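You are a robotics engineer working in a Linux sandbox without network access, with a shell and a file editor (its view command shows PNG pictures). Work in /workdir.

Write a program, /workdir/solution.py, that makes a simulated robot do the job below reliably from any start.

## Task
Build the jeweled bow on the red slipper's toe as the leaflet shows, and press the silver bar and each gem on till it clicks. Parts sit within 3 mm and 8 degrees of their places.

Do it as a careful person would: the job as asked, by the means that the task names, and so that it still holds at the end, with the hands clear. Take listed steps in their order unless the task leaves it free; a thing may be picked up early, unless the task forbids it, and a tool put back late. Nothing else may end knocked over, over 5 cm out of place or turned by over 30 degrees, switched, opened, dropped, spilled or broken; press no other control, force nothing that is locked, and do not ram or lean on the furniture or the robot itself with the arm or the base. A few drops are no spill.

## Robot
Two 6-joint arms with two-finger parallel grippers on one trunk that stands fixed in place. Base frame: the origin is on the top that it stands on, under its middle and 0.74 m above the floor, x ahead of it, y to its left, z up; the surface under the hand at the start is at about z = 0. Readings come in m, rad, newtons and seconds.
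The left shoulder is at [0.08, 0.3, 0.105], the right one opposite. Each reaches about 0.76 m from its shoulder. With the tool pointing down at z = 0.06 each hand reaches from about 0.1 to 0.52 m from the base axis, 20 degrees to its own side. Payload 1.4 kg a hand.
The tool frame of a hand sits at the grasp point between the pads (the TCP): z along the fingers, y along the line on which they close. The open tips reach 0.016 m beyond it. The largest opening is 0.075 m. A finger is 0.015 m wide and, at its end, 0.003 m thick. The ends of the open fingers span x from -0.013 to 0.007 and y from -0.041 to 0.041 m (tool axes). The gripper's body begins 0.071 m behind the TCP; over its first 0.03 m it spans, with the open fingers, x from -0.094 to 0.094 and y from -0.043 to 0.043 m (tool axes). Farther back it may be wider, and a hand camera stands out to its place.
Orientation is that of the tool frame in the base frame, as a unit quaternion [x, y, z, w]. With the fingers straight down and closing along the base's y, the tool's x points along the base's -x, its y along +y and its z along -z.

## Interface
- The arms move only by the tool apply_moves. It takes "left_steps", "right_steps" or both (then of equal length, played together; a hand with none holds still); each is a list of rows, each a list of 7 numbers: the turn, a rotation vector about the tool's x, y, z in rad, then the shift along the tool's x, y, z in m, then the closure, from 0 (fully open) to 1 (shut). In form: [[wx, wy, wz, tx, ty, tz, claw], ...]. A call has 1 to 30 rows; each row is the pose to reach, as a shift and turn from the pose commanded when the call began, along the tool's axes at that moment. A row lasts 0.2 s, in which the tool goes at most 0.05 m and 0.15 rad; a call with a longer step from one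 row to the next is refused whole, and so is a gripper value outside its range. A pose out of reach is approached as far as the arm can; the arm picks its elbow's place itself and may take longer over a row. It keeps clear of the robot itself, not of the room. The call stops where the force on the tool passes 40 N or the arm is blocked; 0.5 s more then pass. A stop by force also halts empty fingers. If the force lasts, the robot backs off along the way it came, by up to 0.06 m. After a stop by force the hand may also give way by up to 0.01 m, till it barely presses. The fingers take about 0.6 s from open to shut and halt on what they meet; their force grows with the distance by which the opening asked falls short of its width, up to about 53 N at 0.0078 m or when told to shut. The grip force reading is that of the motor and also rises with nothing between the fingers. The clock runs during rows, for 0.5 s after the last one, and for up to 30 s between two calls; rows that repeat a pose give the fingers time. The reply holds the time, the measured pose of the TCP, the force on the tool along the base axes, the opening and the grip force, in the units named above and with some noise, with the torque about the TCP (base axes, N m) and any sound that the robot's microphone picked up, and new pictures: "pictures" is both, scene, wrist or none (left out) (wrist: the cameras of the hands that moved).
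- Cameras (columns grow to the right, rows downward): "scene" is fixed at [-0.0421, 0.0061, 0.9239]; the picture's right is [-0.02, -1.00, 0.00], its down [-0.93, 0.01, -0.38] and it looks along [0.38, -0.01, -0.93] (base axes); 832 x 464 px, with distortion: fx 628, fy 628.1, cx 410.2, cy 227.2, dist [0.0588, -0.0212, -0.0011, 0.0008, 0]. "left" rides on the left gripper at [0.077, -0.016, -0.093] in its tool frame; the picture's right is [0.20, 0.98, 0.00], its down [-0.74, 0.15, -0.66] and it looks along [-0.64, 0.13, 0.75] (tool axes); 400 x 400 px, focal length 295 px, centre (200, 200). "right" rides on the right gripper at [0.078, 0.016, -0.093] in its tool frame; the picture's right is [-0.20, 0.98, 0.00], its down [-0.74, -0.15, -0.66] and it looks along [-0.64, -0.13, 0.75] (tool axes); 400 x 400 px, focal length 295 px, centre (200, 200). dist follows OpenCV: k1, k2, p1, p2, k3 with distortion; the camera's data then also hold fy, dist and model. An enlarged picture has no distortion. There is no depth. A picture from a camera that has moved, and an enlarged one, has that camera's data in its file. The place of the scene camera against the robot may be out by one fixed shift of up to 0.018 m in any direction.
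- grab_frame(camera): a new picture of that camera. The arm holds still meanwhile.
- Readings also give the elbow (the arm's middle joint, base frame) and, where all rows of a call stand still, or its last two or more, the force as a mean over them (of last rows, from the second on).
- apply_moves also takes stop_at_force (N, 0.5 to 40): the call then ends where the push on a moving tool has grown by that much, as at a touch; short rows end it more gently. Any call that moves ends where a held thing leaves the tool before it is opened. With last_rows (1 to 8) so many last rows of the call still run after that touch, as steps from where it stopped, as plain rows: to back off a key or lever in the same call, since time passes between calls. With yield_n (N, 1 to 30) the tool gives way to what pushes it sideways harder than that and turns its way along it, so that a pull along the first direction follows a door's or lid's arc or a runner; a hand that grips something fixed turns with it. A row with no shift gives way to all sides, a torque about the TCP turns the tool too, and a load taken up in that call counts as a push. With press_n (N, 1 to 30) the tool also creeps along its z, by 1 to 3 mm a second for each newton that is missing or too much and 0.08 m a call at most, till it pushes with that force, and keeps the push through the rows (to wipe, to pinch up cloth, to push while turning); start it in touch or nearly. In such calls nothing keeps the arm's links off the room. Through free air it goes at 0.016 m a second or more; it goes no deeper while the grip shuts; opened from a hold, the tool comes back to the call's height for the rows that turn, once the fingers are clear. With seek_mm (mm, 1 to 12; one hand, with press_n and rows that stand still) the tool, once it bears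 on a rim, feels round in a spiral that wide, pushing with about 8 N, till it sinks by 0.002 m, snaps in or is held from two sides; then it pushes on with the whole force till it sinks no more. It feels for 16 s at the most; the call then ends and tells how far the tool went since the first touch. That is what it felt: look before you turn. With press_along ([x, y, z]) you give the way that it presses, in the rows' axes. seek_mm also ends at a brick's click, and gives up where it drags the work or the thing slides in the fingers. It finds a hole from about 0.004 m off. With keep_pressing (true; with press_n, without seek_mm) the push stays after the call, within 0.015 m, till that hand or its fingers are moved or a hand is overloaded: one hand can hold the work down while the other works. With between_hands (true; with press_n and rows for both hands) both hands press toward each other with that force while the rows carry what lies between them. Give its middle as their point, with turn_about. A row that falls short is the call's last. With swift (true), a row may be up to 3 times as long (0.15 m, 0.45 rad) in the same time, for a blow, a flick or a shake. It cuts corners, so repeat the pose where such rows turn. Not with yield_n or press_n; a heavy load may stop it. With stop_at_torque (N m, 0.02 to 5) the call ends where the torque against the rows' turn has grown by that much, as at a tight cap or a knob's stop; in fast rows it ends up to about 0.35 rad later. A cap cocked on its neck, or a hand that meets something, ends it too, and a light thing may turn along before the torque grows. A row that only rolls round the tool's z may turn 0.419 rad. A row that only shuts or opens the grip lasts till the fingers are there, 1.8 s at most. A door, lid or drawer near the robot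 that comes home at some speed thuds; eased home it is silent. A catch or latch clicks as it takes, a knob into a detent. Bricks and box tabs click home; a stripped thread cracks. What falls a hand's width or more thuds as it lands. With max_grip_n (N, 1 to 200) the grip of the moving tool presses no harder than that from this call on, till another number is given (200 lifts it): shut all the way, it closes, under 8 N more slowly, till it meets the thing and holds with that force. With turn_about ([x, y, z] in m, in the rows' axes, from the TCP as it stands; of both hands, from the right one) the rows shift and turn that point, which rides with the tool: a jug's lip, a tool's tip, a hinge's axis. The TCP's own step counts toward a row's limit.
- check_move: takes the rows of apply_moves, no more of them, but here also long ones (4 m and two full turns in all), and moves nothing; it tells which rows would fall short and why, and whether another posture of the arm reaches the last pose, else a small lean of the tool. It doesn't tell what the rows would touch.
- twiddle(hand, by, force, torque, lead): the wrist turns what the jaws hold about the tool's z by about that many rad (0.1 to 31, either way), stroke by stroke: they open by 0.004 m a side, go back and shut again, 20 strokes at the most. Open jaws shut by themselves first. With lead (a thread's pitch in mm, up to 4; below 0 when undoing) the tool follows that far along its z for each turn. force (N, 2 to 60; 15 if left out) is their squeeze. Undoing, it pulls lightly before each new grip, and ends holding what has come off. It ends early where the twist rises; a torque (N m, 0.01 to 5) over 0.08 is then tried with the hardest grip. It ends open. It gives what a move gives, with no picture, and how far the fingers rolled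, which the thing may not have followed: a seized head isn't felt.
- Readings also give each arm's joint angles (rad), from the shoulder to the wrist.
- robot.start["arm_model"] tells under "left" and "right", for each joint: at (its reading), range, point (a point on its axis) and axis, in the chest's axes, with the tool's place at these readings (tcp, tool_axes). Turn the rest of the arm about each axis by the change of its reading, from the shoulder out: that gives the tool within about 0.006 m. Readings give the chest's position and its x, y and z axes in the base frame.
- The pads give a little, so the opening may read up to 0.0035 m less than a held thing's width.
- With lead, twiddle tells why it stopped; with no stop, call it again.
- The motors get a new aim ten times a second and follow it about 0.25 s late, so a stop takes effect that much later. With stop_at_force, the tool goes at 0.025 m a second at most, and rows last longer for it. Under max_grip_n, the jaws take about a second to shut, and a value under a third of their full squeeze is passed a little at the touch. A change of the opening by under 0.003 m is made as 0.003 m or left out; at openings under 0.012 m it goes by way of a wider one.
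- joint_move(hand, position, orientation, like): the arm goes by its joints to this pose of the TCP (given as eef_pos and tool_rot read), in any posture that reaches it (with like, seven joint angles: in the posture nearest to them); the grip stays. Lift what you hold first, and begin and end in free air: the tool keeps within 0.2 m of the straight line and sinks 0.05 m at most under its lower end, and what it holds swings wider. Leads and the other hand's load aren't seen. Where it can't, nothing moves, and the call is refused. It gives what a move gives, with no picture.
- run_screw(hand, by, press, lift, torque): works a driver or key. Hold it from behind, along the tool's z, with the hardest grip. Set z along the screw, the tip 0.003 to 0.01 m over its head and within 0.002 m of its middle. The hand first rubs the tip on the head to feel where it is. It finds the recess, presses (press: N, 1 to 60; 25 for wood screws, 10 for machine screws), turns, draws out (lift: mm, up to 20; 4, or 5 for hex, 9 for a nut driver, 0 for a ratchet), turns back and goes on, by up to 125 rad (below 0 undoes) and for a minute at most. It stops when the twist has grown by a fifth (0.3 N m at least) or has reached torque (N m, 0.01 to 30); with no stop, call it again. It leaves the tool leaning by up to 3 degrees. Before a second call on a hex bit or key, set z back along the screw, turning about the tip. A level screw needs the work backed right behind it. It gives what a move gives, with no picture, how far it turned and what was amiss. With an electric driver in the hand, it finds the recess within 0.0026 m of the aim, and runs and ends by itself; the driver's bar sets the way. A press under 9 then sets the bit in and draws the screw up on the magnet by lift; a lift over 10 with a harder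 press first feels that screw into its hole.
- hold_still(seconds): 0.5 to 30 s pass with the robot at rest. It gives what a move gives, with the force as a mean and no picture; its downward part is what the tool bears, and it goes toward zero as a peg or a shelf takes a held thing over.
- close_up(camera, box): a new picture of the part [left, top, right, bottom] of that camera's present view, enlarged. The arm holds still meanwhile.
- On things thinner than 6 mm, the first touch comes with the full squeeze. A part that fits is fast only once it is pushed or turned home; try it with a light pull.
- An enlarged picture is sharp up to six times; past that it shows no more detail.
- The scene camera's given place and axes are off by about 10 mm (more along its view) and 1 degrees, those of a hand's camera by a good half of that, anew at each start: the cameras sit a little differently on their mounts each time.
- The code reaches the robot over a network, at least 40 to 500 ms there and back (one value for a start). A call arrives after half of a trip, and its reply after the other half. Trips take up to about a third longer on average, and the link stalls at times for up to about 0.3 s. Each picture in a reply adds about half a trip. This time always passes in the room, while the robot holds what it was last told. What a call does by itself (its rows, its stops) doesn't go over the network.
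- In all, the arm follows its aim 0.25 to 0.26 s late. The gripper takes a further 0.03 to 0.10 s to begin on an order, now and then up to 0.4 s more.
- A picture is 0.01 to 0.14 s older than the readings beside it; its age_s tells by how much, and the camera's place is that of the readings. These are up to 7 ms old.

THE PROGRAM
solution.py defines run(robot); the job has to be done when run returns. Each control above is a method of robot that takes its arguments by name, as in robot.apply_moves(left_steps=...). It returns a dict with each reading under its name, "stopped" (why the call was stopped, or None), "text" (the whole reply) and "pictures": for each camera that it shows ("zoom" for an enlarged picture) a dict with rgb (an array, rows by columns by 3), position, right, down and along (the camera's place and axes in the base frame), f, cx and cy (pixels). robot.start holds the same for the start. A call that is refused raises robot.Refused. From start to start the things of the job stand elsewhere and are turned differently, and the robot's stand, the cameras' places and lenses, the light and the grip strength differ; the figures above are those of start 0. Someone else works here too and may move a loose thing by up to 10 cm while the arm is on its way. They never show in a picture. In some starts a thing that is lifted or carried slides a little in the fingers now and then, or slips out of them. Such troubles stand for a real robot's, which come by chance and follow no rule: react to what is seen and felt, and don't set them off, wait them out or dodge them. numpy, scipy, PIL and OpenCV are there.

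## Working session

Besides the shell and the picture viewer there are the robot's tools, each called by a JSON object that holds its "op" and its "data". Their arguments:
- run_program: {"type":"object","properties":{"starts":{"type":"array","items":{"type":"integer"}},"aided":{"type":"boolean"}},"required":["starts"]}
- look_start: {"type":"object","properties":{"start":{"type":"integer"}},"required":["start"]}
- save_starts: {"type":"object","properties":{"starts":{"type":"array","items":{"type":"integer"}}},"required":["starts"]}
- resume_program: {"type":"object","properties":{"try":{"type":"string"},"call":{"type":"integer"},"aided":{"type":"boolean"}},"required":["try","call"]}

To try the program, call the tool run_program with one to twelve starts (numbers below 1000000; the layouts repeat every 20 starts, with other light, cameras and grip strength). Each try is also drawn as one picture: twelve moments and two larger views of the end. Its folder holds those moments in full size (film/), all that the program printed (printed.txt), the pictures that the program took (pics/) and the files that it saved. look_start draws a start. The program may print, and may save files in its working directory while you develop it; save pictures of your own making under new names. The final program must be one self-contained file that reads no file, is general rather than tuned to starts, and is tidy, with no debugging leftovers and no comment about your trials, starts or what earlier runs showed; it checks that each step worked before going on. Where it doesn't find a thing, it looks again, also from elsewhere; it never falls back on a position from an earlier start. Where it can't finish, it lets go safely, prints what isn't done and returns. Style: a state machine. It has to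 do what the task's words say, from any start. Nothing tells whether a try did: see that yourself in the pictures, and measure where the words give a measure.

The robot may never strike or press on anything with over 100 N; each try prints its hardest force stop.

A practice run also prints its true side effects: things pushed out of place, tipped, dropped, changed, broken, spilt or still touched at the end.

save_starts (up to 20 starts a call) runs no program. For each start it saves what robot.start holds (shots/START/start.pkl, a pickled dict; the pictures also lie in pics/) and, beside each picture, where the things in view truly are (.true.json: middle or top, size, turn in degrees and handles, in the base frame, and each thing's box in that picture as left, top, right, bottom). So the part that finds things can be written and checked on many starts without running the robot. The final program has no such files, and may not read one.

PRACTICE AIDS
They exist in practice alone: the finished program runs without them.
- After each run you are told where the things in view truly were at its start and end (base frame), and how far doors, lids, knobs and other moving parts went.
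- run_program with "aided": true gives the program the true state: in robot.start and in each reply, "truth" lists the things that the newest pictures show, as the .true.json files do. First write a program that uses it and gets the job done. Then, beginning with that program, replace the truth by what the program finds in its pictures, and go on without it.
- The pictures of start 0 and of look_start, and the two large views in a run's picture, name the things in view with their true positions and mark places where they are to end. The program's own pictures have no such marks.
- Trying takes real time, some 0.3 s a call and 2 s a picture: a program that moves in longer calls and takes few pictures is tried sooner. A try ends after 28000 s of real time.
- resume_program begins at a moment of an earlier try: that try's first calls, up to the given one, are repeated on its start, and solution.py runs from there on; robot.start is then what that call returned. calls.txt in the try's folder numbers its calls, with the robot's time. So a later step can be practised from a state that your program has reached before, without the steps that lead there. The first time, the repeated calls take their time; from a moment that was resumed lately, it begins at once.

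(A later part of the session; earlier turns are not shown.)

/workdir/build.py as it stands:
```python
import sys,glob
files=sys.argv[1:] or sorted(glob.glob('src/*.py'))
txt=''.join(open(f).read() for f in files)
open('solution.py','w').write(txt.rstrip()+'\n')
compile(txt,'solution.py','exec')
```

```bash
cd /workdir && cat src/j_job.py
```

```text
# ---------------------------------------------------------------- the job

RINGS = (0.0007, 0.0015, 0.0023, 0.0031)
ATTEMPTS = 3
SETBACKS = 10


class Job:
    """The state machine. Each state is a method that returns the next state."""

    def __init__(self, robot):
        self.robot, self.world, self.arms = robot, World(), []
        self.step = self.setbacks = self.attempt = self.ring = 0
        self.thing = self.plan = self.origin = self.scene = None
        self.lookouts, self.blanks = None, []

    def run(self):
        state = self.survey
        while state:
            try:
                state = state()
            except (Trouble, self.robot.Refused) as trouble:
                print(f"Setback: {trouble}")
                self.setbacks += 1
                state = self.recover if self.setbacks <= SETBACKS else self.finish
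        for kind, _, _ in STEPS[self.step:]:
            print(f"Not done: the {kind.name} is not fitted")

    # ----- looking about

    def overview(self, corners=None):
        """A picture of the scene camera: all of it, or the part that shows these points."""
        size = self.robot.start["pictures"]["scene"]["rgb"].shape[1::-1]
        box = [0, 0, *size]
        if corners is not None:
            uv = np.clip(self.scene.project(carry(self.scene.board, corners)), 0, size)
            box = [int(v) for v in (*uv.min(0), *uv.max(0))]
        view = View(self.robot.close_up(camera="scene", box=box)["pictures"]["zoom"])
        if corners is not None:
            view.set_white(self.scene.white)
        return view

    def notice(self, view, T, hand=(), searching=False):
        """Takes note of the loose things in a picture that are lost or only roughly known."""
        for kind in dict.fromkeys(kind for kind, _, _ in STEPS):
            vague = [t for t in self.world.things
                     if t.kind is kind and not t.seated and (t.T is None or kind.gem and not t.sure)]
            for P in spot(view, T, self.world, kind, vague, searching, hand) if vague else []:
                X = carry(P, kind.shape.middle)
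                near = [t for t in vague if t.T is not None and np.linalg.norm(t.middle() - X) < 0.025]
                lost = [t for t in vague if t.T is None and not self.blank(X)]
                for thing in (near + lost)[:1]:
                    thing.guess(P)
                    vague.remove(thing)

    def blank(self, X):
        return any(np.linalg.norm((X - spot)[:2]) < 0.012 for spot in self.blanks)

    def use(self, arm):
        """Gets the other arm out of the way; an arm that is used for the first time finds its bearings."""
        arm.other.park()
        if arm.ready:
            return
        arm.find_fingers()
        side, seen, last = np.sign(arm.foot()[1]), 0, None
        for x, y in [(-0.06, 0.1), (-0.04, -0.1), (-0.06, 0.2), (0.04, 0.22), (-0.1, 0.26), (0.04, 0.1)]:
            X = np.array([x, y * side, 0.015])
            found = vantage(arm, X, 0.26, last) if seen < 2 else None
            if found:
                seen += arm.look(arm.travel(found[1], 0.05, pictures="wrist")).located
                last = unit(X - arm.camera()[:3, 3])
        if not seen:
            raise Trouble(f"the {arm.side} camera does not show the board")
        arm.ready = True

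    def watch(self, X, distance, unlike=None, thing=None):
        """Brings the handier camera to the point X and takes a picture."""
        found = {arm: vantage(arm, X, distance, unlike, thing) for arm in self.arms}
        cost = {arm: v[0] + 6 * np.linalg.norm(X - arm.foot()) + 2 * (not arm.ready) for arm, v in found.items() if v}
        if not cost:
            raise Trouble("no camera gets near enough")
        arm = min(cost, key=cost.get)
        self.use(arm)
        pose = (vantage(arm, X, distance, unlike, thing) or found[arm])[1]
        return arm, arm.look(arm.travel(pose, 0.05, pictures="wrist"), [thing])

    def size_up(self, arm, view):
        """Measures the thing whose turn it is; tells whether it is in view."""
        found = (see_gem if self.thing.kind.gem else see_part)(arm, view, self.thing)
        self.thing.sure = found
        if found:
            self.notice(view, inv(arm.camera()), arm.hand())
        return found

    def find_grip(self, arm, near):
        """Measures how the held thing sits, allowing more if it seems to have slid."""
        fit = see_held(arm, near, (0.7, 2, 0.7), (1.0, 0.3, 0.7))
        if fit.share < 0.75:
            slid = see_held(arm, near, (1.5, 8, 1.5), (3, 0.4, 3))
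            fit = slid if slid.share > fit.share + 0.15 else fit
        if fit.share < 0.4:
            raise Trouble(f"the {arm.held.kind.name} is not in the hand as it should be")
        arm.grip = fit.T

    def find_stack(self, arm, near):
        """Measures where the slipper stands; tells whether enough of it is in view."""
        top = crown(self.world)
        bows = [t for t in self.world.things if t.seated and t.kind in (LARGE_BOW, SMALL_BOW) and t not in top]
        for things, turn, shift, merit in ((top, 0.8, 1.5, 0.6), (top + bows, 0.8, 1.5, 0.5), (top + bows, 3, 5, 0.5)):
            fit = see_stack(arm, near, things, turn, shift)
            if fit.merit > merit:
                self.world.move_stack(fit.T)
                return True
        return False

    def stack_picture(self, arm, view):
        X = grid([-0.03, 0.015], [-0.05, 0.05], [0, 0.025]) * (1 if crown(self.world) else 0.5)
        return arm.close_up(view, carry(inv(arm.camera()) @ self.world.plate, X), 1.1)

    def goal(self, above):
        """The hand's pose that puts the held thing so far above its seat."""
        return lifted(self.world.seat(self.step) @ self.plan.turn @ inv(self.plan.arm.grip), above)

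    def offset(self):
        """Where the held thing is, from its seat."""
        return (self.plan.arm.pose() @ self.plan.arm.grip - self.world.seat(self.step))[:3, 3]

    def way(self):
        """The direction to press in: down, and inward near the bar's ends so that the slipper stays upright."""
        return unit(self.world.plate[:3, :3] @ [0, -STEPS[self.step][1] / 250, -1])

    # ----- states

    def survey(self):
        """Finds the board, the leaflet and the gems, and draws the arms back."""
        world, view = self.world, self.overview()
        fit = find_board(view, [(BOARD, np.eye(4))] + world.stack() + world.loose())
        if fit.share < 0.4:
            raise Trouble("the board is not in view")
        self.scene, view.board, board = view, fit.T, view.pose @ fit.T
        world.base = inv(flat(*board[:2, 3], 0, yaw_of(board)))
        world.leaflet = find_leaflet(view, fit.T, world.fixed() + world.stack() + world.loose()).T
        left, right = self.arms = [Arm(self.robot, side, world) for side in ("left", "right")]
        left.other, right.other = right, left
        for arm in self.arms:
            arm.white = view.white
            arm.go(arm.sweep([arm.aimed(), arm.rest]))
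        self.notice(self.overview(grid([-0.2, 0.2], [-0.36, 0.36], [0])), self.scene.board)
        return self.inspect

    def inspect(self):
        """Measures where the slipper stands."""
        last = None
        for _ in range(3):
            arm, view = self.watch(self.world.plate[:3, 3], 0.17, last)
            if self.find_stack(arm, self.stack_picture(arm, view)):
                return self.choose
            last = unit(self.world.plate[:3, 3] - arm.camera()[:3, 3])
        raise Trouble("the slipper is not in view")

    def choose(self):
        if self.step == len(STEPS):
            return self.finish
        kind = STEPS[self.step][0]
        known = [t for t in self.world.things if t.kind is kind and not t.seated and t.T is not None]
        if not known:
            return self.search
        self.thing = self.thing if self.thing in known else known[0]
        return self.think if self.thing.sure or not (kind.gem or self.setbacks) else self.locate

    def search(self):
        """Takes one more picture in search of a lost part: first from above, then by the hands' cameras."""
        if self.lookouts is None:
            spots = grid([-0.17, -0.06, 0.06], np.arange(-0.36, 0.37, 0.12), [0.012])
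            last = np.zeros(3) if self.origin is None else self.origin[:3, 3]
            self.lookouts = list(spots[np.argsort(-np.linalg.norm(spots - last, axis=1))])
            for arm in self.arms:
                arm.park()
            self.notice(self.overview(grid([-0.26, 0.2], [-0.44, 0.44], [0])), self.scene.board, searching=True)
        elif self.lookouts:
            X = self.lookouts.pop()
            if any(vantage(arm, X, 0.24) for arm in self.arms):
                arm, view = self.watch(X, 0.24)
                self.notice(view, inv(arm.camera()), arm.hand(), searching=True)
        else:
            print(f"The {STEPS[self.step][0].name} is nowhere to be seen")
            return self.finish
        return self.choose

    def locate(self):
        """Measures the part from near by; if it does not plainly lie level, from more than one side."""
        thing, last, found = self.thing, None, False
        self.origin, distance, thing.sights = thing.T, 0.17 if thing.kind.gem else 0.2, []
        for _ in range(3):
            if not any(vantage(arm, thing.middle(), distance) for arm in self.arms):
                break
            arm, view = self.watch(thing.middle(), distance, last, thing)
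            before, second, last = thing.T, last is not None, unit(thing.middle() - arm.camera()[:3, 3])
            inside = self.world.in_slipper(thing)
            if not self.size_up(arm, view):
                thing.T = before
            found |= thing.sure
            if self.world.in_slipper(thing) and not inside:
                last = None
            elif thing.sure and (inside or thing.plain and (second or thing.level)) or second and not found:
                break
        if not found:
            self.blanks.append(thing.middle())
            thing.guess(None)
            return self.choose
        self.lookouts, self.blanks, thing.sure = None, [], True
        return self.think

    def think(self):
        self.plan = plan_move(self.world, self.arms, self.thing, self.world.seat(self.step))
        self.use(self.plan.arm)
        return self.approach

    def approach(self):
        """Goes over the part and makes sure that it still lies as planned."""
        thing, arm, grasp, before = self.thing, self.plan.arm, self.plan.grasp, self.thing.T
        thing.tried.append((arm.side, before @ grasp.T))
        view = arm.look(arm.travel(backed(before @ grasp.T, HOVER), grasp.opening, pictures="wrist"), [thing])
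        if not (thing.sure and (hidden(arm, thing) > 0.55 or self.world.in_slipper(thing)) or self.size_up(arm, view)):
            thing.T = before
            raise Trouble(f"the {thing.kind.name} is not where it was")
        thing.T = min((thing.T @ turn for turn in thing.kind.symmetries), key=lambda T: apart(before, T)[1])
        moved, turned = apart(before @ grasp.T, thing.T @ grasp.T)
        if (moved > 0.005 or turned > 17 * DEG or self.plan.rest is None and not thing.level
                or not arm.allowed(lifted(thing.T @ grasp.T, -0.001))):
            self.setbacks += 0.5
            return self.think if self.setbacks <= SETBACKS else self.finish
        return self.pick

    def pick(self):
        thing, arm, grasp = self.thing, self.plan.arm, self.plan.grasp
        goal = thing.T @ grasp.T
        for _ in range(3):
            arm.settle(backed(goal, 0.012))
            if arm.pose()[2, 3] > goal[2, 3] + 0.021:
                raise Trouble(f"something is in the way over the {thing.kind.name}")
            arm.settle(goal, touching=True)
            miss = np.abs(arm.pose() - goal)[:3, 3].max()
            if miss < (0.0012 if thing.kind.gem else 0.002):
                break
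        if miss > 0.0045:
            raise Trouble(f"the fingers do not get round the {thing.kind.name}")
        arm.set_fingers(0)
        if abs(arm.width + 0.0013 - grasp.width) > 0.0025:
            raise Trouble(f"the hand did not get the {thing.kind.name}")
        slip = unstep(inv(arm.pose()) @ goal) * [0, 1, 0, 1, 0, 1]
        arm.held, arm.grip, self.origin, self.attempt = thing, step(slip) @ inv(grasp.T), thing.T, 0
        thing.guess(None)
        if self.plan.rest is None:
            arm.line(lifted(goal, HOVER))
            return self.bring
        arm.withdraw()
        return self.set_down

    def set_down(self):
        """Puts the held part down, to take it anew."""
        thing, arm, rest = self.thing, self.plan.arm, self.plan.rest
        view = arm.look(arm.travel(lifted(rest @ inv(arm.grip), HOVER), pictures="wrist"))
        fit = see_held(arm, framed(arm, view, thing), (1, 4, 1), (1.5, 0.3, 1.5))
        goal, arm.grip = rest @ inv(arm.grip), fit.T if fit.share > 0.5 else arm.grip
        lowest = lambda T: carry(T, thing.shape.points)[:, 2].min()
        arm.settle(lifted(goal, lowest(rest) - lowest(goal @ arm.grip) - 0.001), touching=True)
        arm.set_fingers(self.plan.grasp.opening)
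        thing.guess(arm.pose() @ arm.grip)
        arm.held = None
        arm.line(backed(goal, HOVER))
        self.setbacks += 0.5
        return self.locate if self.setbacks <= SETBACKS else self.finish

    def bring(self):
        self.plan.arm.travel(self.goal(self.thing.kind.depth + 0.022))
        return self.align

    def align(self):
        """Measures part and seat in one view, and brings the one just over the other."""
        thing, arm, kind = self.thing, self.plan.arm, self.thing.kind
        view = arm.look(arm.settle(self.goal(kind.depth + 0.007), pictures="wrist"))
        near = framed(arm, view, thing)
        self.find_grip(arm, near)
        if kind.clicks:
            self.find_stack(arm, self.stack_picture(arm, view) if kind.gem else near)
        for _ in range(2):
            arm.settle(self.goal(kind.depth + 0.002))
            if np.linalg.norm(self.offset()[:2]) < 0.001:
                break
        self.ring, arm.clicked = 0, False
        return self.insert

    def insert(self):
        """Feels for the pins or the socket with a light touch, in ever wider rings."""
        arm, kind = self.plan.arm, self.thing.kind
        arm.feel(self.goal(kind.depth), arm.grip[:3, 3], RINGS[self.ring])
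        self.ring += 1
        sunk, last = kind.depth - self.offset()[2], self.ring == len(RINGS)
        if kind.clicks and (kind.gem or last or sunk > 0.0012) and sunk > -0.003:
            return self.press
        if not kind.clicks and sunk > 0.002:
            return self.lower
        return self.retry if last or sunk < -0.003 else self.insert

    def lower(self):
        """Slides the part down the pins."""
        self.world.move_stack(shifted(self.world.plate, self.offset() * [0.6, 0.6, 0]))
        self.plan.arm.settle(self.goal(-0.001), touching=True)
        return self.release if self.offset()[2] < 0.004 else self.retry

    def press(self):
        arm, kind = self.plan.arm, self.thing.kind
        arm.press(arm.grip[:3, 3], self.way(), kind.pushes)
        if arm.clicked:
            return self.release
        if kind.gem:
            return self.examine
        return self.insert if self.ring < len(RINGS) else self.retry

    def examine(self):
        """Looks whether a gem that did not click is in its socket, so that it may be let go and tamped."""
        arm = self.plan.arm
        view = arm.look()
        self.find_grip(arm, framed(arm, view, self.thing))
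        self.find_stack(arm, self.stack_picture(arm, view))
        upright = tilt_of(arm.pose() @ arm.grip) < 7 * DEG
        if upright and np.linalg.norm(self.offset()[:2]) < 0.0018 and self.offset()[2] < 0.003:
            return self.release
        return self.insert if self.ring < 2 else self.retry

    def retry(self):
        arm, kind = self.plan.arm, self.thing.kind
        arm.line(lifted(arm.pose(), kind.depth + 0.012 - self.offset()[2]), pace=0.004)
        self.attempt += 1
        if self.attempt == ATTEMPTS:
            raise Trouble(f"the {kind.name} does not go into its seat")
        return self.align

    def release(self):
        thing, arm = self.thing, self.plan.arm
        arm.set_fingers(self.plan.grasp.width + 0.008)
        thing.T, arm.held = self.world.seat(self.step) @ self.plan.turn, None
        arm.line(self.goal(thing.kind.depth + 0.022))
        return self.advance if arm.clicked else self.check

    def check(self):
        """Looks whether a part that was let go without a click lies in its seat."""
        thing, arm, seat = self.thing, self.plan.arm, self.thing.T
        view = arm.look(arm.settle(self.goal(thing.kind.depth + 0.025), opening=0.06, pictures="wrist"))
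        near = self.stack_picture(arm, view)
        if thing.kind.clicks:
            thing.T = lifted(seat, 0.001)
            self.find_stack(arm, near)
            fit = see_thing(arm, near, thing, 2, (1, 1, 0.5))
            if fit.merit > 0.4 and np.linalg.norm((fit.T - self.world.seat(self.step))[:2, 3]) < 0.002:
                return self.tamp
        else:
            thing.seated = True
            thing.seated = self.find_stack(arm, near)
            if thing.seated:
                return self.advance
        thing.guess(lifted(seat, thing.kind.depth / 2))
        raise Trouble(f"the {thing.kind.name} does not lie in its seat")

    def tamp(self):
        """Presses a part that lies in its seat from above, with the shut fingertips."""
        thing, arm = self.thing, self.plan.arm
        goal, tip = tamping(arm, thing, self.world.seat(self.step))
        arm.look(arm.travel(lifted(goal, 0.02), 0, pictures="wrist"))
        arm.settle(lifted(goal, 0.006))
        arm.settle(lifted(goal, -0.001), pace=0.002, touching=True)
        arm.press(tip, self.way(), BAR.pushes)
        arm.line(lifted(goal, 0.025))
        if not arm.clicked:
            raise Trouble(f"the {thing.kind.name} does not click")
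        return self.advance

    def advance(self):
        self.thing.T, self.thing.seated = self.world.seat(self.step) @ self.plan.turn, True
        self.step, self.setbacks, self.thing = self.step + 1, 0, None
        return self.choose

    def recover(self):
        """Gets the hands clear after a setback, and has the part put down or looked for anew."""
        if not self.arms:
            return self.survey
        thing, world = self.thing, self.world
        for arm in self.arms:
            if arm.held:
                arm.set_fingers(0)
            if arm.held and arm.width < self.plan.grasp.width / 2:
                T = arm.pose() @ arm.grip
                thing.guess(flat(*T[:2, 3], world.floor(T[:3, 3], T[2, 3] + 0.01, world.scene())[0], yaw_of(T)))
                arm.held = None
                if self.plan.rest is None and np.linalg.norm(self.offset()[:2]) < 0.004:
                    thing.T, arm.clicked = world.seat(self.step) @ self.plan.turn, False
                    arm.line(self.goal(thing.kind.depth + 0.022))
                    return self.check
            elif not arm.held and arm.width > 0.004 > arm.opening:
                arm.set_fingers(min(arm.width + 0.01, OPENING))
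            arm.get_clear()
            if arm.held:
                self.plan = plan_shift(world, [arm], thing, {arm: [(0, self.plan.grasp)]}, [arm])
                return self.set_down
        if thing:
            thing.sure = False
        return self.choose

    def finish(self):
        """Puts down anything still held and draws the hands back."""
        for arm in self.arms:
            for action in (self.let_go, Arm.get_clear, Arm.park):
                try:
                    action(arm)
                except (Trouble, self.robot.Refused) as trouble:
                    print(f"Setback: {trouble}")

    def let_go(self, arm):
        """Puts a held part back where it was taken, or else on what is under it."""
        if arm.held:
            try:
                self.plan.rest = self.origin
                self.set_down()
            finally:
                if arm.held:
                    arm.play(list(arm.straight(lifted(arm.pose(), -arm.clearance([arm.q])[0]), 0.003, 1)))
                    arm.set_fingers(arm.width + 0.01)
                    arm.held = None


def run(robot):
    Job(robot).run()
```

```bash
cd /workdir && cat dev/hook.py dev/inject.py; cat ov.sh tr.sh
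```

```text
# ---- dev hooks
import pickle, time, sys, traceback
from PIL import Image
np.set_printoptions(precision=2,suppress=True,linewidth=200)
LOG=[]; COUNT=[0]; OUT=open('trace.txt','w'); JOB=[None]; TRUTH={}; NCALL=[0]; NOW=[0]; NPIC=[0]
def say(*a):
    print(*a,file=OUT,flush=True)
def pose(x,y,z,yaw=0,lean=0,roll=0):
    return flat(x,y,z,yaw*DEG)@frame(DOWN)@step([roll*DEG,lean*DEG,0,0,0,0])
def vec(T):
    x=unstep(T); return np.r_[x[3:]*1e3,x[:3]/DEG]
def dv(A,B):
    return np.r_[(A[:3,3]-B[:3,3])*1e3,rotvec(A[:3,:3]@B[:3,:3].T)/DEG]
def save():
    pickle.dump(LOG,open('log.pkl','wb')); pickle.dump(MEAS,open('meas.pkl','wb')); pickle.dump(SIGHTS,open('sights.pkl','wb'))
def overlay(fit,tag):
    ims=[]
    for l in fit.outlines:
        im=cv2.resize(np.clip(l.view.rgb,0,255).astype(np.uint8),None,fx=1.5,fy=1.5,interpolation=cv2.INTER_CUBIC)
        for p,g in zip(l.edge-l.n*l.miss[:,None],l.good): cv2.circle(im,tuple(np.round((p+.5)*1.5-.5).astype(int)),1,(0,255,0) if g else (255,0,255),-1)
        ims.append(im)
    COUNT[0]+=1; keep_measure(tag)
    if not ims: ims=[np.clip(LAST[1][0][0].rgb,0,255).astype(np.uint8)]
    Image.fromarray(np.hstack(ims)).save('o%03d_%s.jpg'%(COUNT[0],tag),quality=85)
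    return COUNT[0]
_measure=measure
LAST=[None]
def measure(*a,**k):
    f=_measure(*a,**k); LAST[0]=f; LAST[1:]=[a,k,f.T.copy()]; return f
NAMES={id(v):k for k,v in dict(BOARD=BOARD,TABLE=TABLE,SLIPPER=SLIPPER,LEAFLET=LEAFLET,PALM=PALM,F0=FINGERS[0],F1=FINGERS[1],RIBBON=RIBBON.shape,LARGE_BOW=LARGE_BOW.shape,SMALL_BOW=SMALL_BOW.shape,BAR=BAR.shape,RED_GEM=RED_GEM.shape,GREEN_GEM=GREEN_GEM.shape,BLUE_GEM=BLUE_GEM.shape).items()}
MEAS={}; SIGHTS=[]
def keep_measure(tag):
    a,k,out=LAST[1:]; nm=lambda L:[(NAMES[id(s)],T) for s,T in L]
    MEAS[COUNT[0]]=dict(tag=tag,views=[dict(rgb=v.rgb.astype(np.uint8),f=v.f,centre=v.centre,white=v.white) for v in a[0]],T=a[1],prior=a[2],parts=nm(a[3]),others=nm(a[4]) if len(a)>4 else [],k=k,out=out,
        cams={x.side:x.camera() for x in JOB[0].arms},things=[(t.T,t.sure,t.seated) for t in JOB[0].world.things],plate=JOB[0].world.plate,leaflet=JOB[0].world.leaflet)
_look=Arm.look
def look(self,*a,**k):
    before=self.pose(); v=_look(self,*a,**k); f=LAST[0]; after=self.pose()
    say('   look o%03d %s %.2f %d'%(overlay(f,'look'),self.side,f.share,f.points),'moved',dv(after,before),'' if v.located else 'NOT LOCATED')
    return v
Arm.look=look
_see_thing=see_thing
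_hunt_part=hunt_part; HUNT=[0]
def hunt_part(*a):
    t=time.process_time(); T=_hunt_part(*a); th=a[2]; say('   hunt',len(th.sights),'%.2f'%match(th.sights,T[None])[0],carry(T,th.shape.middle)*1e3,'z',T[:3,2],'%.1fs'%(time.process_time()-t)); return T
_hunt_bar=hunt_bar
def hunt_bar(*a):
    HUNT[0]=1; t=time.process_time(); T=_hunt_bar(*a); HUNT[0]=0; say('   hunt bar',vec(T),'%.1fs'%(time.process_time()-t)); return T
def see_thing(arm,view,thing,*a,**k):
    f=_see_thing(arm,view,thing,*a,**k)
    if HUNT[0]: return f
    say('   thing o%03d %s %.2f %d'%(overlay(f,'thing'),thing.kind.name,f.share,f.points),'moved',dv(f.T,thing.T),'at',carry(f.T,thing.shape.middle)*1e3,'tilt %.0f yaw %.0f'%(tilt_of(f.T)/DEG,yaw_of(f.T)/DEG)); return f
_see_held=see_held
def see_held(arm,*a,**k):
    f=_see_held(arm,*a,**k); say('   held o%03d %.2f %d'%(overlay(f,'held'),f.share,f.points),'moved',dv(f.T,arm.grip),'at',f.T[:3,3]*1e3); return f
_see_stack=see_stack
def see_stack(arm,*a,**k):
    f=_see_stack(arm,*a,**k); say('   stack o%03d %.2f %d'%(overlay(f,'stack'),f.share,f.points),'plate',vec(f.T)[[0,1,5]]); return f
_gem_pose=gem_pose
def gem_pose(world,gem,sights):
    SIGHTS.append(dict(n=NCALL[0],kind=gem.kind.name,T=gem.T,sights=[(dict(f=s.view.f,centre=s.view.centre,rgb=s.view.rgb.astype(np.uint8),white=s.view.white),s.T,s.reach) for s in sights[-1:]]))
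    T,miss,lead=_gem_pose(world,gem,sights); say('   gem_pose',gem.kind.name,len(sights),'mid',carry(T,gem.shape.middle)*1e3,'tilt %.0f'%(tilt_of(T)/DEG),'az %.0f'%(np.arctan2(T[1,2],T[0,2])/DEG),'miss %.2f lead %.2f'%(miss,lead)); return T,miss,lead
_plan_move=plan_move
def plan_move(world,arms,thing,seat):
    t=time.process_time(); p=_plan_move(world,arms,thing,seat); T=thing.T@p.grasp.T
    say('   plan %s cost %.1f'%(p.arm.side,p.cost),'tool x',T[:3,0],'z',T[:3,2],'open %.0f'%(p.grasp.opening*1e3),'seat x %s'%(seat@p.turn@p.grasp.T)[:3,0] if p.rest is None else 'rest %s tilt %.0f'%(p.rest[:3,3]*1e3,tilt_of(p.rest)/DEG),'%.1fs'%(time.process_time()-t)); return p
def _wrap_move(name):
    f=getattr(Arm,name)
    def g(self,T,*a,**k):
        r=f(self,T,*a,**k); say('   %s #%d %s to'%(name,NCALL[0],self.side[0]),T[:3,3]*1e3,'off',dv(self.pose(),T),'F',self.force,'w %.1f'%(self.width*1e3),r['stopped'] or ''); return r
    setattr(Arm,name,g)
for _n in ('travel','line','settle'): _wrap_move(_n)
_play=Arm.play; PRESSING=[None]
def play(self,*a,**k):
    r=_play(self,*a,**k)
    if PRESSING[0] is not None: say('     push #%d'%NCALL[0],dv(self.pose(),PRESSING[0]),'F',self.force,'w %.1f'%(self.width*1e3),r['stopped'] or '',r.get('heard') or '')
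    elif r.get('heard') or r['stopped']: say('   #%d HEARD'%NCALL[0],r.get('heard'),'STOPPED',r['stopped'],'w %.1f'%(self.width*1e3))
    return r
Arm.play=play
_press=Arm.press
def press(self,*a):
    PRESSING[0]=self.pose()
    try: return _press(self,*a)
    finally: PRESSING[0]=None
Arm.press=press
_feel=Arm.feel
def feel(self,T,X,r):
    _feel(self,T,X,r); say('   feel #%d r %.1f'%(NCALL[0],r*1e3),dv(self.pose(),T),'F',self.force)
Arm.feel=feel
_notice=Job.notice
def notice(self,*a,**k):
    before=[t.T is None for t in self.world.things]; _notice(self,*a,**k)
    for t,b in zip(self.world.things,before):
        if b and t.T is not None: say('   noticed',t.kind.name,t.middle()*1e3)
Job.notice=notice
class Spy:
    def __init__(self,robot): self._r=robot; self.start=robot.start; self.Refused=robot.Refused
    def __getattr__(self,name):
        f=getattr(self._r,name)
        def g(**k):
            NCALL[0]+=1
            r=f(**k); e=dict(call=name,args=k,n=NCALL[0],reply={a:b for a,b in r.items() if a!='pictures'})
            J=JOB[0]; NOW[0]=r.get('t',NOW[0]); NPIC[0]+=len(r.get('pictures') or {})
            if J and J.arms: e['aim']={a.side:a.aim for a in J.arms}
            LOG.append(e)
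            if r.get('pictures'): e['pictures']={c:dict(p,rgb=cv2.imencode('.png',np.asarray(p['rgb'],np.uint8)[...,::-1],[cv2.IMWRITE_PNG_COMPRESSION,1])[1].tobytes()) for c,p in r['pictures'].items()}
            if 'short' in r.get('text',''): say('   #%d SHORT'%NCALL[0],[l for l in r['text'].split('\n') if 'short' in l])
            return r
        return g
def _wrap_state(name):
    f=getattr(Job,name)
    def g(self,*a,**k):
        if name not in('choose','advance'): say('%s step %d #%d t %.0f'%(name.upper(),self.step,NCALL[0],NOW[0]))
        try: return f(self,*a,**k)
        except Exception as e:
            say('  !!',repr(e))
            if not isinstance(e,Trouble): say(traceback.format_exc())
            raise
    g.__name__=name
    setattr(Job,name,g)
for _n in 'survey inspect choose search locate think approach pick set_down bring align insert lower press examine retry release check tamp advance recover finish'.split():
    if hasattr(Job,_n): _wrap_state(_n)
def run(robot):
    J=JOB[0]=Job(Spy(robot)); t0=time.time(); pickle.dump(dict(robot.start),open('start.pkl','wb'))
    try: J.run()
    finally:
        for t in J.world.things: say(t.kind.name,t.seated,None if t.T is None else t.middle()*1e3)
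        say('END step',J.step,'calls',NCALL[0],'pics',NPIC[0],'t',NOW[0],'cpu %.0f'%time.process_time(),'real %.0f'%(time.time()-t0)); save()

# ---- dev fault injection
import os, zlib
P_DROP=0.4; P_MOVE=0.3; P_SLIDE=0.15
RNG=[None]; DROP=[None]; DONE=set(); MOVING=[None]
_getattr=Spy.__getattr__
def _spy(self,name):
    g=_getattr(self,name)
    if name!='apply_moves': return g
    def h(**k):
        key=[x for x in k if x.endswith('_steps')][0]; rows=k[key]
        if DROP[0] is None or len(rows)<3: return g(**k)
        n=max(1,int(DROP[0]*len(rows))); DROP[0]=None; side=key[:-6]
        r=g(**{key:rows[:n]}); claw=1-(r[side+'_width']+.008)/OPENING
        g(**{key:[[0]*6+[claw]]*2}); r=dict(g(**{key:[[0]*6+[1]]*3}))
        r['stopped']='the held thing left the tool (injected)'; LOG[-1]['reply']['stopped']=r['stopped']; say('   INJECT drop at row',n,'of',len(rows)); return r
    return h
Spy.__getattr__=_spy
_bring=Job.bring
def bring(self):
    if ('drop',self.step) not in DONE:
        DONE.add(('drop',self.step)); u=RNG[0].random()
        if u<P_DROP: DROP[0]=RNG[0].uniform(.05,1)
        elif u<P_DROP+P_SLIDE:
            x=RNG[0].normal(size=6)*[0,5*DEG,0,.002,0,.0015]; a=self.plan.arm; c=frame(None,(0,0,.013)); a.grip=c@step(x)@inv(c)@a.grip; say('   INJECT slide',x[1]/DEG,x[3:]*1e3)
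    return _bring(self)
Job.bring=bring
_think=Job.think
def think(self):
    nxt=_think(self); th=self.thing
    if self.step<4 and ('move',self.step) not in DONE:
        DONE.add(('move',self.step))
        if RNG[0].random()<P_MOVE:
            arm,g=self.plan.arm,self.plan.grasp
            for _ in range(300):
                a,r=RNG[0].uniform(0,6.28),RNG[0].uniform(.03,.1); T=shifted(th.T,[r*np.cos(a),r*np.sin(a),0])@flat(0,0,0,RNG[0].normal()*.15)
                X=carry(T,edge_points(th.shape,.006)); h=self.world.floor(X,self.world.scene([th]))
                if np.ptp(h)>.001 or h.max()>.016: continue
                T[2,3]=h.max()+.001
                if self.world.clearance(carry(lifted(T,.005),edge_points(th.shape,.006)),0,[th])>.004 and reachable(arm,T@g.T,g.opening,HOVER,[th]):
                    self.plan.rest=T; MOVING[0]=th.T; say('   INJECT move to',T[:3,3]*1e3); break
    return nxt
Job.think=think
_set_down=Job.set_down
def set_down(self):
    nxt=_set_down(self)
    if MOVING[0] is None: return nxt
    self.thing.guess(MOVING[0]); self.thing.level=True; self.thing.tried=[]; MOVING[0]=None; self.setbacks=0
    self.plan.arm.park(); return self.choose
Job.set_down=set_down
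_run=run
def run(robot):
    seed=zlib.crc32(np.asarray(robot.start['pictures']['scene']['rgb']).tobytes()); RNG[0]=np.random.default_rng(seed); say('seed',seed,os.getcwd()); _run(robot)
#!/bin/bash
for d in "$@"; do echo "== $d"; grep -E "^(RECOVER|TAMP|SET_DOWN|RETRY|SEARCH|END|EXAMINE)|!!|INJECT|plan .*(rest|cost ([4-9]|[0-9][0-9]))|HEARD|NOT LOC|SHORT|hunt" $d/trace.txt | sed -E 's/tool x.*open/open/; s/  */ /g' | cut -c1-130; grep -E "^INSERT" $d/trace.txt | awk '{c[$3]++} END{printf "inserts:"; for(i=0;i<9;i++) printf " %d",c[i]; print ""}'; done
#!/bin/bash
# tr.sh rundir fromcall tocall [keep-regex]
awk -v a=$2 -v b=$3 '/^[A-Z_]+ step/{match($0,/#[0-9]+/); n=substr($0,RSTART+1,RLENGTH-1)+0} n>=a&&n<=b' $1/trace.txt | grep -v -E "^   (${4:-travel|line|look})" | sed -e 's/  */ /g; s/\[ /[/g; s/ \]/]/g; s/ step / /; s/ t [0-9]*$//' | sed -E 's/([0-9]\.[0-9])[0-9]([] ])/\1\2/g' | cut -c1-150
```

```bash
cd /workdir && sed -i 's/h=self.world.floor(X,self.world.scene(\[th\]))/h=self.world.floor(X,0.1,self.world.scene([th]))/' dev/inject.py && mkdir -p keep/src_024 && cp src/*.py keep/src_024/ && python3 build.py src/*.py dev/hook.py dev/inject.py && python3 -c "import solution" && ls runs | tail -20
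```

```text
021_start104
021_start106
021_start107
021_start109
021_start110
021_start114
021_start116
021_start117
021_start118
021_start119
022_start200
022_start203
022_start209
022_start210
022_start214
022_start216
022_start218
022_start219
023_start16
023_start9
```

{"op": "run_program", "data": {"starts": [203,214,216,218,219,201,213,215,208,205,207,211], "aided": true}}

```text
start 203: the program crashed; ended at 13 s after 7 calls; force stops 0; side effects: none; picture: runs/024_start203/film.png
truly, at the start (base frame, m): ribbon tail piece middle [0.195, 0.435, 0.023], turned -90.0 degrees; large bow middle [0.325, 0.5, 0.024], turned -90.0 degrees; small bow middle [0.335, 0.12, 0.023], turned -90.0 degrees; setting bar middle [0.21, 0.53, 0.024], turned 0.0 degrees; square gem middle [0.242, 0.189, 0.021], turned 122.0 degrees; round gem middle [0.212, 0.069, 0.021], turned 155.0 degrees; round gem middle [0.093, 0.127, 0.006], turned 58.0 degrees; round gem middle [0.3, 0.017, 0.006], turned -155.0 degrees; round gem middle [0.369, 0.381, 0.018], turned -95.0 degrees; bow leaflet middle [0.501, 0.324, 0.133], turned -89.0 degrees; flat glitter slipper middle [0.26, 0.31, 0.048], turned -90.0 degrees; bow work board middle [0.26, 0.31, 0.014], turned -90.0 degrees
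truly, at the end (base frame, m): ribbon tail piece middle [0.195, 0.435, 0.023], turned -90.0 degrees; large bow middle [0.325, 0.5, 0.024], turned -90.0 degrees; small bow middle [0.335, 0.12, 0.023], turned -90.0 degrees; setting bar middle [0.21, 0.53, 0.024], turned 0.0 degrees; square gem middle [0.242, 0.189, 0.021], turned 122.0 degrees; round gem middle [0.212, 0.069, 0.021], turned 155.0 degrees; round gem middle [0.093, 0.127, 0.006], turned 58.0 degrees; round gem middle [0.3, 0.017, 0.006], turned -155.0 degrees; round gem middle [0.369, 0.381, 0.018], turned -95.0 degrees; flat glitter slipper middle [0.26, 0.31, 0.048], turned -90.0 degrees; bow work board middle [0.26, 0.31, 0.014], turned -90.0 degrees; bow leaflet middle [0.501, 0.324, 0.133], turned -89.0 degrees
Traceback (most recent call last):
  File "solution.py", line 2499, in run
    seed=zlib.crc32(np.asarray(robot.start['pictures']['scene']['rgb']).tobytes()); RNG[0]=np.random.default_rng(seed); say('seed',seed,os.getcwd()); _run(robot)
                                                                                                                                                      ~~~~^^^^^^^
  File "solution.py", line 2443, in run
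    try: J.run()
         ~~~~~^^
  File "solution.py", line 1905, in run
    state = state()
  File "solution.py", line 2432, in g
    try: return f(self,*a,**k)
                ~^^^^^^^^^^^^^
  File "solution.py", line 2039, in inspect
    arm, view = self.watch(self.world.plate[:3, 3], 0.17, last)
                ~~~~~~~~~~^^^^^^^^^^^^^^^^^^^^^^^^^^^^^^^^^^^^^
  File "solution.py", line 1967, in watch
    self.use(arm)
    ~~~~~~~~^^^^^
  File "solution.py", line 1954, in use
    seen += arm.look(arm.travel(found[1], 0.05, pictures="wrist")).located
            ~~~~~~~~^^^^^^^^^^^^^^^^^^^^^^^^^^^^^^^^^^^^^^^^^^^^^^
  File "solution.py", line 2357, in look
    say('   look o%03d %s %.2f %d'%(overlay(f,'look'),self.side,f.share,f.points),'moved',dv(after,before),'' if v.located else 'NOT LOCATED')
                                    ~~~~~~~^^^^^^^^^^
  File "solution.py", line 2340, in overlay
    COUNT[0]+=1; keep_measure(tag)
                 ~~~~~~~~~~~~^^^^^
  File "solution.py", line 2352, in keep_measure
    MEAS[COUNT[0]]=dict(tag=tag,views=[dict(rgb=v.rgb.astype(np.uint8),f=v.f,centre=v.centre,white=v.white) for v in a[0]],T=a[1],prior=a[2],parts=nm(a[3]),others=nm(a[4]) if len(a)>4 else [],k=k,out=out,
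                                                                                                                                                                   ~~^^^^^^
  File "solution.py", line 2351, in <lambda>
    a,k,out=LAST[1:]; nm=lambda L:[(NAMES[id(s)],T) for s,T in L]
                                    ~~~~~^^^^^^^
KeyError: 140004549497680

start 214: the program crashed; ended at 16 s after 7 calls; force stops 0; side effects: none; picture: runs/024_start214/film.png
truly, at the start (base frame, m): ribbon tail piece middle [0.295, 0.385, 0.023], turned -90.0 degrees; large bow middle [0.425, 0.45, 0.024], turned -90.0 degrees; small bow middle [0.435, 0.07, 0.023], turned -90.0 degrees; setting bar middle [0.31, 0.48, 0.024], turned 0.0 degrees; square gem middle [0.381, 0.101, 0.018], turned -11.0 degrees; round gem middle [0.292, 0.179, 0.018], turned -29.0 degrees; round gem middle [0.45, -0.001, 0.018], turned -1.0 degrees; round gem middle [0.413, 0.358, 0.018], turned 12.0 degrees; flat glitter slipper middle [0.36, 0.26, 0.048], turned -90.0 degrees; bow work board middle [0.36, 0.26, 0.014], turned -90.0 degrees; bow leaflet middle [0.601, 0.294, 0.133], turned -91.0 degrees
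truly, at the end (base frame, m): ribbon tail piece middle [0.295, 0.385, 0.023], turned -90.0 degrees; large bow middle [0.425, 0.45, 0.024], turned -90.0 degrees; small bow middle [0.435, 0.07, 0.023], turned -90.0 degrees; setting bar middle [0.31, 0.48, 0.024], turned 0.0 degrees; square gem middle [0.381, 0.101, 0.018], turned -11.0 degrees; round gem middle [0.292, 0.179, 0.018], turned -29.0 degrees; round gem middle [0.28, 0.017, 0.021], turned 87.0 degrees; round gem middle [0.45, -0.001, 0.018], turned -1.0 degrees; round gem middle [0.413, 0.358, 0.018], turned 12.0 degrees; flat glitter slipper middle [0.36, 0.26, 0.048], turned -90.0 degrees; bow work board middle [0.36, 0.26, 0.014], turned -90.0 degrees; bow leaflet middle [0.601, 0.294, 0.133], turned -91.0 degrees
Traceback (most recent call last):
  File "solution.py", line 2499, in run
    seed=zlib.crc32(np.asarray(robot.start['pictures']['scene']['rgb']).tobytes()); RNG[0]=np.random.default_rng(seed); say('seed',seed,os.getcwd()); _run(robot)
                                                                                                                                                      ~~~~^^^^^^^
  File "solution.py", line 2443, in run
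    try: J.run()
         ~~~~~^^
  File "solution.py", line 1905, in run
    state = state()
  File "solution.py", line 2432, in g
    try: return f(self,*a,**k)
                ~^^^^^^^^^^^^^
  File "solution.py", line 2039, in inspect
    arm, view = self.watch(self.world.plate[:3, 3], 0.17, last)
                ~~~~~~~~~~^^^^^^^^^^^^^^^^^^^^^^^^^^^^^^^^^^^^^
  File "solution.py", line 1967, in watch
    self.use(arm)
    ~~~~~~~~^^^^^
  File "solution.py", line 1954, in use
    seen += arm.look(arm.travel(found[1], 0.05, pictures="wrist")).located
            ~~~~~~~~^^^^^^^^^^^^^^^^^^^^^^^^^^^^^^^^^^^^^^^^^^^^^^
  File "solution.py", line 2357, in look
    say('   look o%03d %s %.2f %d'%(overlay(f,'look'),self.side,f.share,f.points),'moved',dv(after,before),'' if v.located else 'NOT LOCATED')
                                    ~~~~~~~^^^^^^^^^^
  File "solution.py", line 2340, in overlay
    COUNT[0]+=1; keep_measure(tag)
                 ~~~~~~~~~~~~^^^^^
  File "solution.py", line 2352, in keep_measure
    MEAS[COUNT[0]]=dict(tag=tag,views=[dict(rgb=v.rgb.astype(np.uint8),f=v.f,centre=v.centre,white=v.white) for v in a[0]],T=a[1],prior=a[2],parts=nm(a[3]),others=nm(a[4]) if len(a)>4 else [],k=k,out=out,
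                                                                                                                                                                   ~~^^^^^^
  File "solution.py", line 2351, in <lambda>
    a,k,out=LAST[1:]; nm=lambda L:[(NAMES[id(s)],T) for s,T in L]
                                    ~~~~~^^^^^^^
KeyError: 140554687976272

start 216: the program crashed; ended at 14 s after 7 calls; force stops 0; side effects: none; picture: runs/024_start216/film.png
truly, at the start (base frame, m): ribbon tail piece middle [0.195, 0.385, 0.023], turned -90.0 degrees; large bow middle [0.325, 0.45, 0.024], turned -90.0 degrees; small bow middle [0.335, 0.07, 0.023], turned -90.0 degrees; setting bar middle [0.21, 0.48, 0.024], turned 0.0 degrees; square gem middle [0.234, 0.128, 0.021], turned 143.0 degrees; round gem middle [0.148, 0.005, 0.018], turned 55.0 degrees; round gem middle [0.165, 0.058, 0.021], turned 165.0 degrees; round gem middle [0.322, -0.003, 0.018], turned -25.0 degrees; round gem middle [0.249, 0.349, 0.018], turned -149.0 degrees; flat glitter slipper middle [0.26, 0.26, 0.048], turned -90.0 degrees; bow work board middle [0.26, 0.26, 0.014], turned -90.0 degrees
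truly, at the end (base frame, m): ribbon tail piece middle [0.195, 0.385, 0.023], turned -90.0 degrees; large bow middle [0.325, 0.45, 0.024], turned -90.0 degrees; small bow middle [0.335, 0.07, 0.023], turned -90.0 degrees; setting bar middle [0.21, 0.48, 0.024], turned 0.0 degrees; square gem middle [0.234, 0.128, 0.021], turned 143.0 degrees; round gem middle [0.148, 0.005, 0.018], turned 55.0 degrees; round gem middle [0.165, 0.058, 0.021], turned 165.0 degrees; round gem middle [0.322, -0.003, 0.018], turned -25.0 degrees; round gem middle [0.249, 0.349, 0.018], turned -149.0 degrees; flat glitter slipper middle [0.26, 0.26, 0.048], turned -90.0 degrees; bow work board middle [0.26, 0.26, 0.014], turned -90.0 degrees; bow leaflet middle [0.513, 0.185, 0.133], turned -85.0 degrees
Traceback (most recent call last):
  File "solution.py", line 2499, in run
    seed=zlib.crc32(np.asarray(robot.start['pictures']['scene']['rgb']).tobytes()); RNG[0]=np.random.default_rng(seed); say('seed',seed,os.getcwd()); _run(robot)
                                                                                                                                                      ~~~~^^^^^^^
  File "solution.py", line 2443, in run
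    try: J.run()
         ~~~~~^^
  File "solution.py", line 1905, in run
    state = state()
  File "solution.py", line 2432, in g
    try: return f(self,*a,**k)
                ~^^^^^^^^^^^^^
  File "solution.py", line 2039, in inspect
    arm, view = self.watch(self.world.plate[:3, 3], 0.17, last)
                ~~~~~~~~~~^^^^^^^^^^^^^^^^^^^^^^^^^^^^^^^^^^^^^
  File "solution.py", line 1967, in watch
    self.use(arm)
    ~~~~~~~~^^^^^
  File "solution.py", line 1954, in use
    seen += arm.look(arm.travel(found[1], 0.05, pictures="wrist")).located
            ~~~~~~~~^^^^^^^^^^^^^^^^^^^^^^^^^^^^^^^^^^^^^^^^^^^^^^
  File "solution.py", line 2357, in look
    say('   look o%03d %s %.2f %d'%(overlay(f,'look'),self.side,f.share,f.points),'moved',dv(after,before),'' if v.located else 'NOT LOCATED')
                                    ~~~~~~~^^^^^^^^^^
  File "solution.py", line 2340, in overlay
    COUNT[0]+=1; keep_measure(tag)
                 ~~~~~~~~~~~~^^^^^
  File "solution.py", line 2352, in keep_measure
    MEAS[COUNT[0]]=dict(tag=tag,views=[dict(rgb=v.rgb.astype(np.uint8),f=v.f,centre=v.centre,white=v.white) for v in a[0]],T=a[1],prior=a[2],parts=nm(a[3]),others=nm(a[4]) if len(a)>4 else [],k=k,out=out,
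                                                                                                                                                                   ~~^^^^^^
  File "solution.py", line 2351, in <lambda>
    a,k,out=LAST[1:]; nm=lambda L:[(NAMES[id(s)],T) for s,T in L]
                                    ~~~~~^^^^^^^
KeyError: 140176774779728

start 218: the program crashed; ended at 14 s after 7 calls; force stops 0; side effects: none; picture: runs/024_start218/film.png
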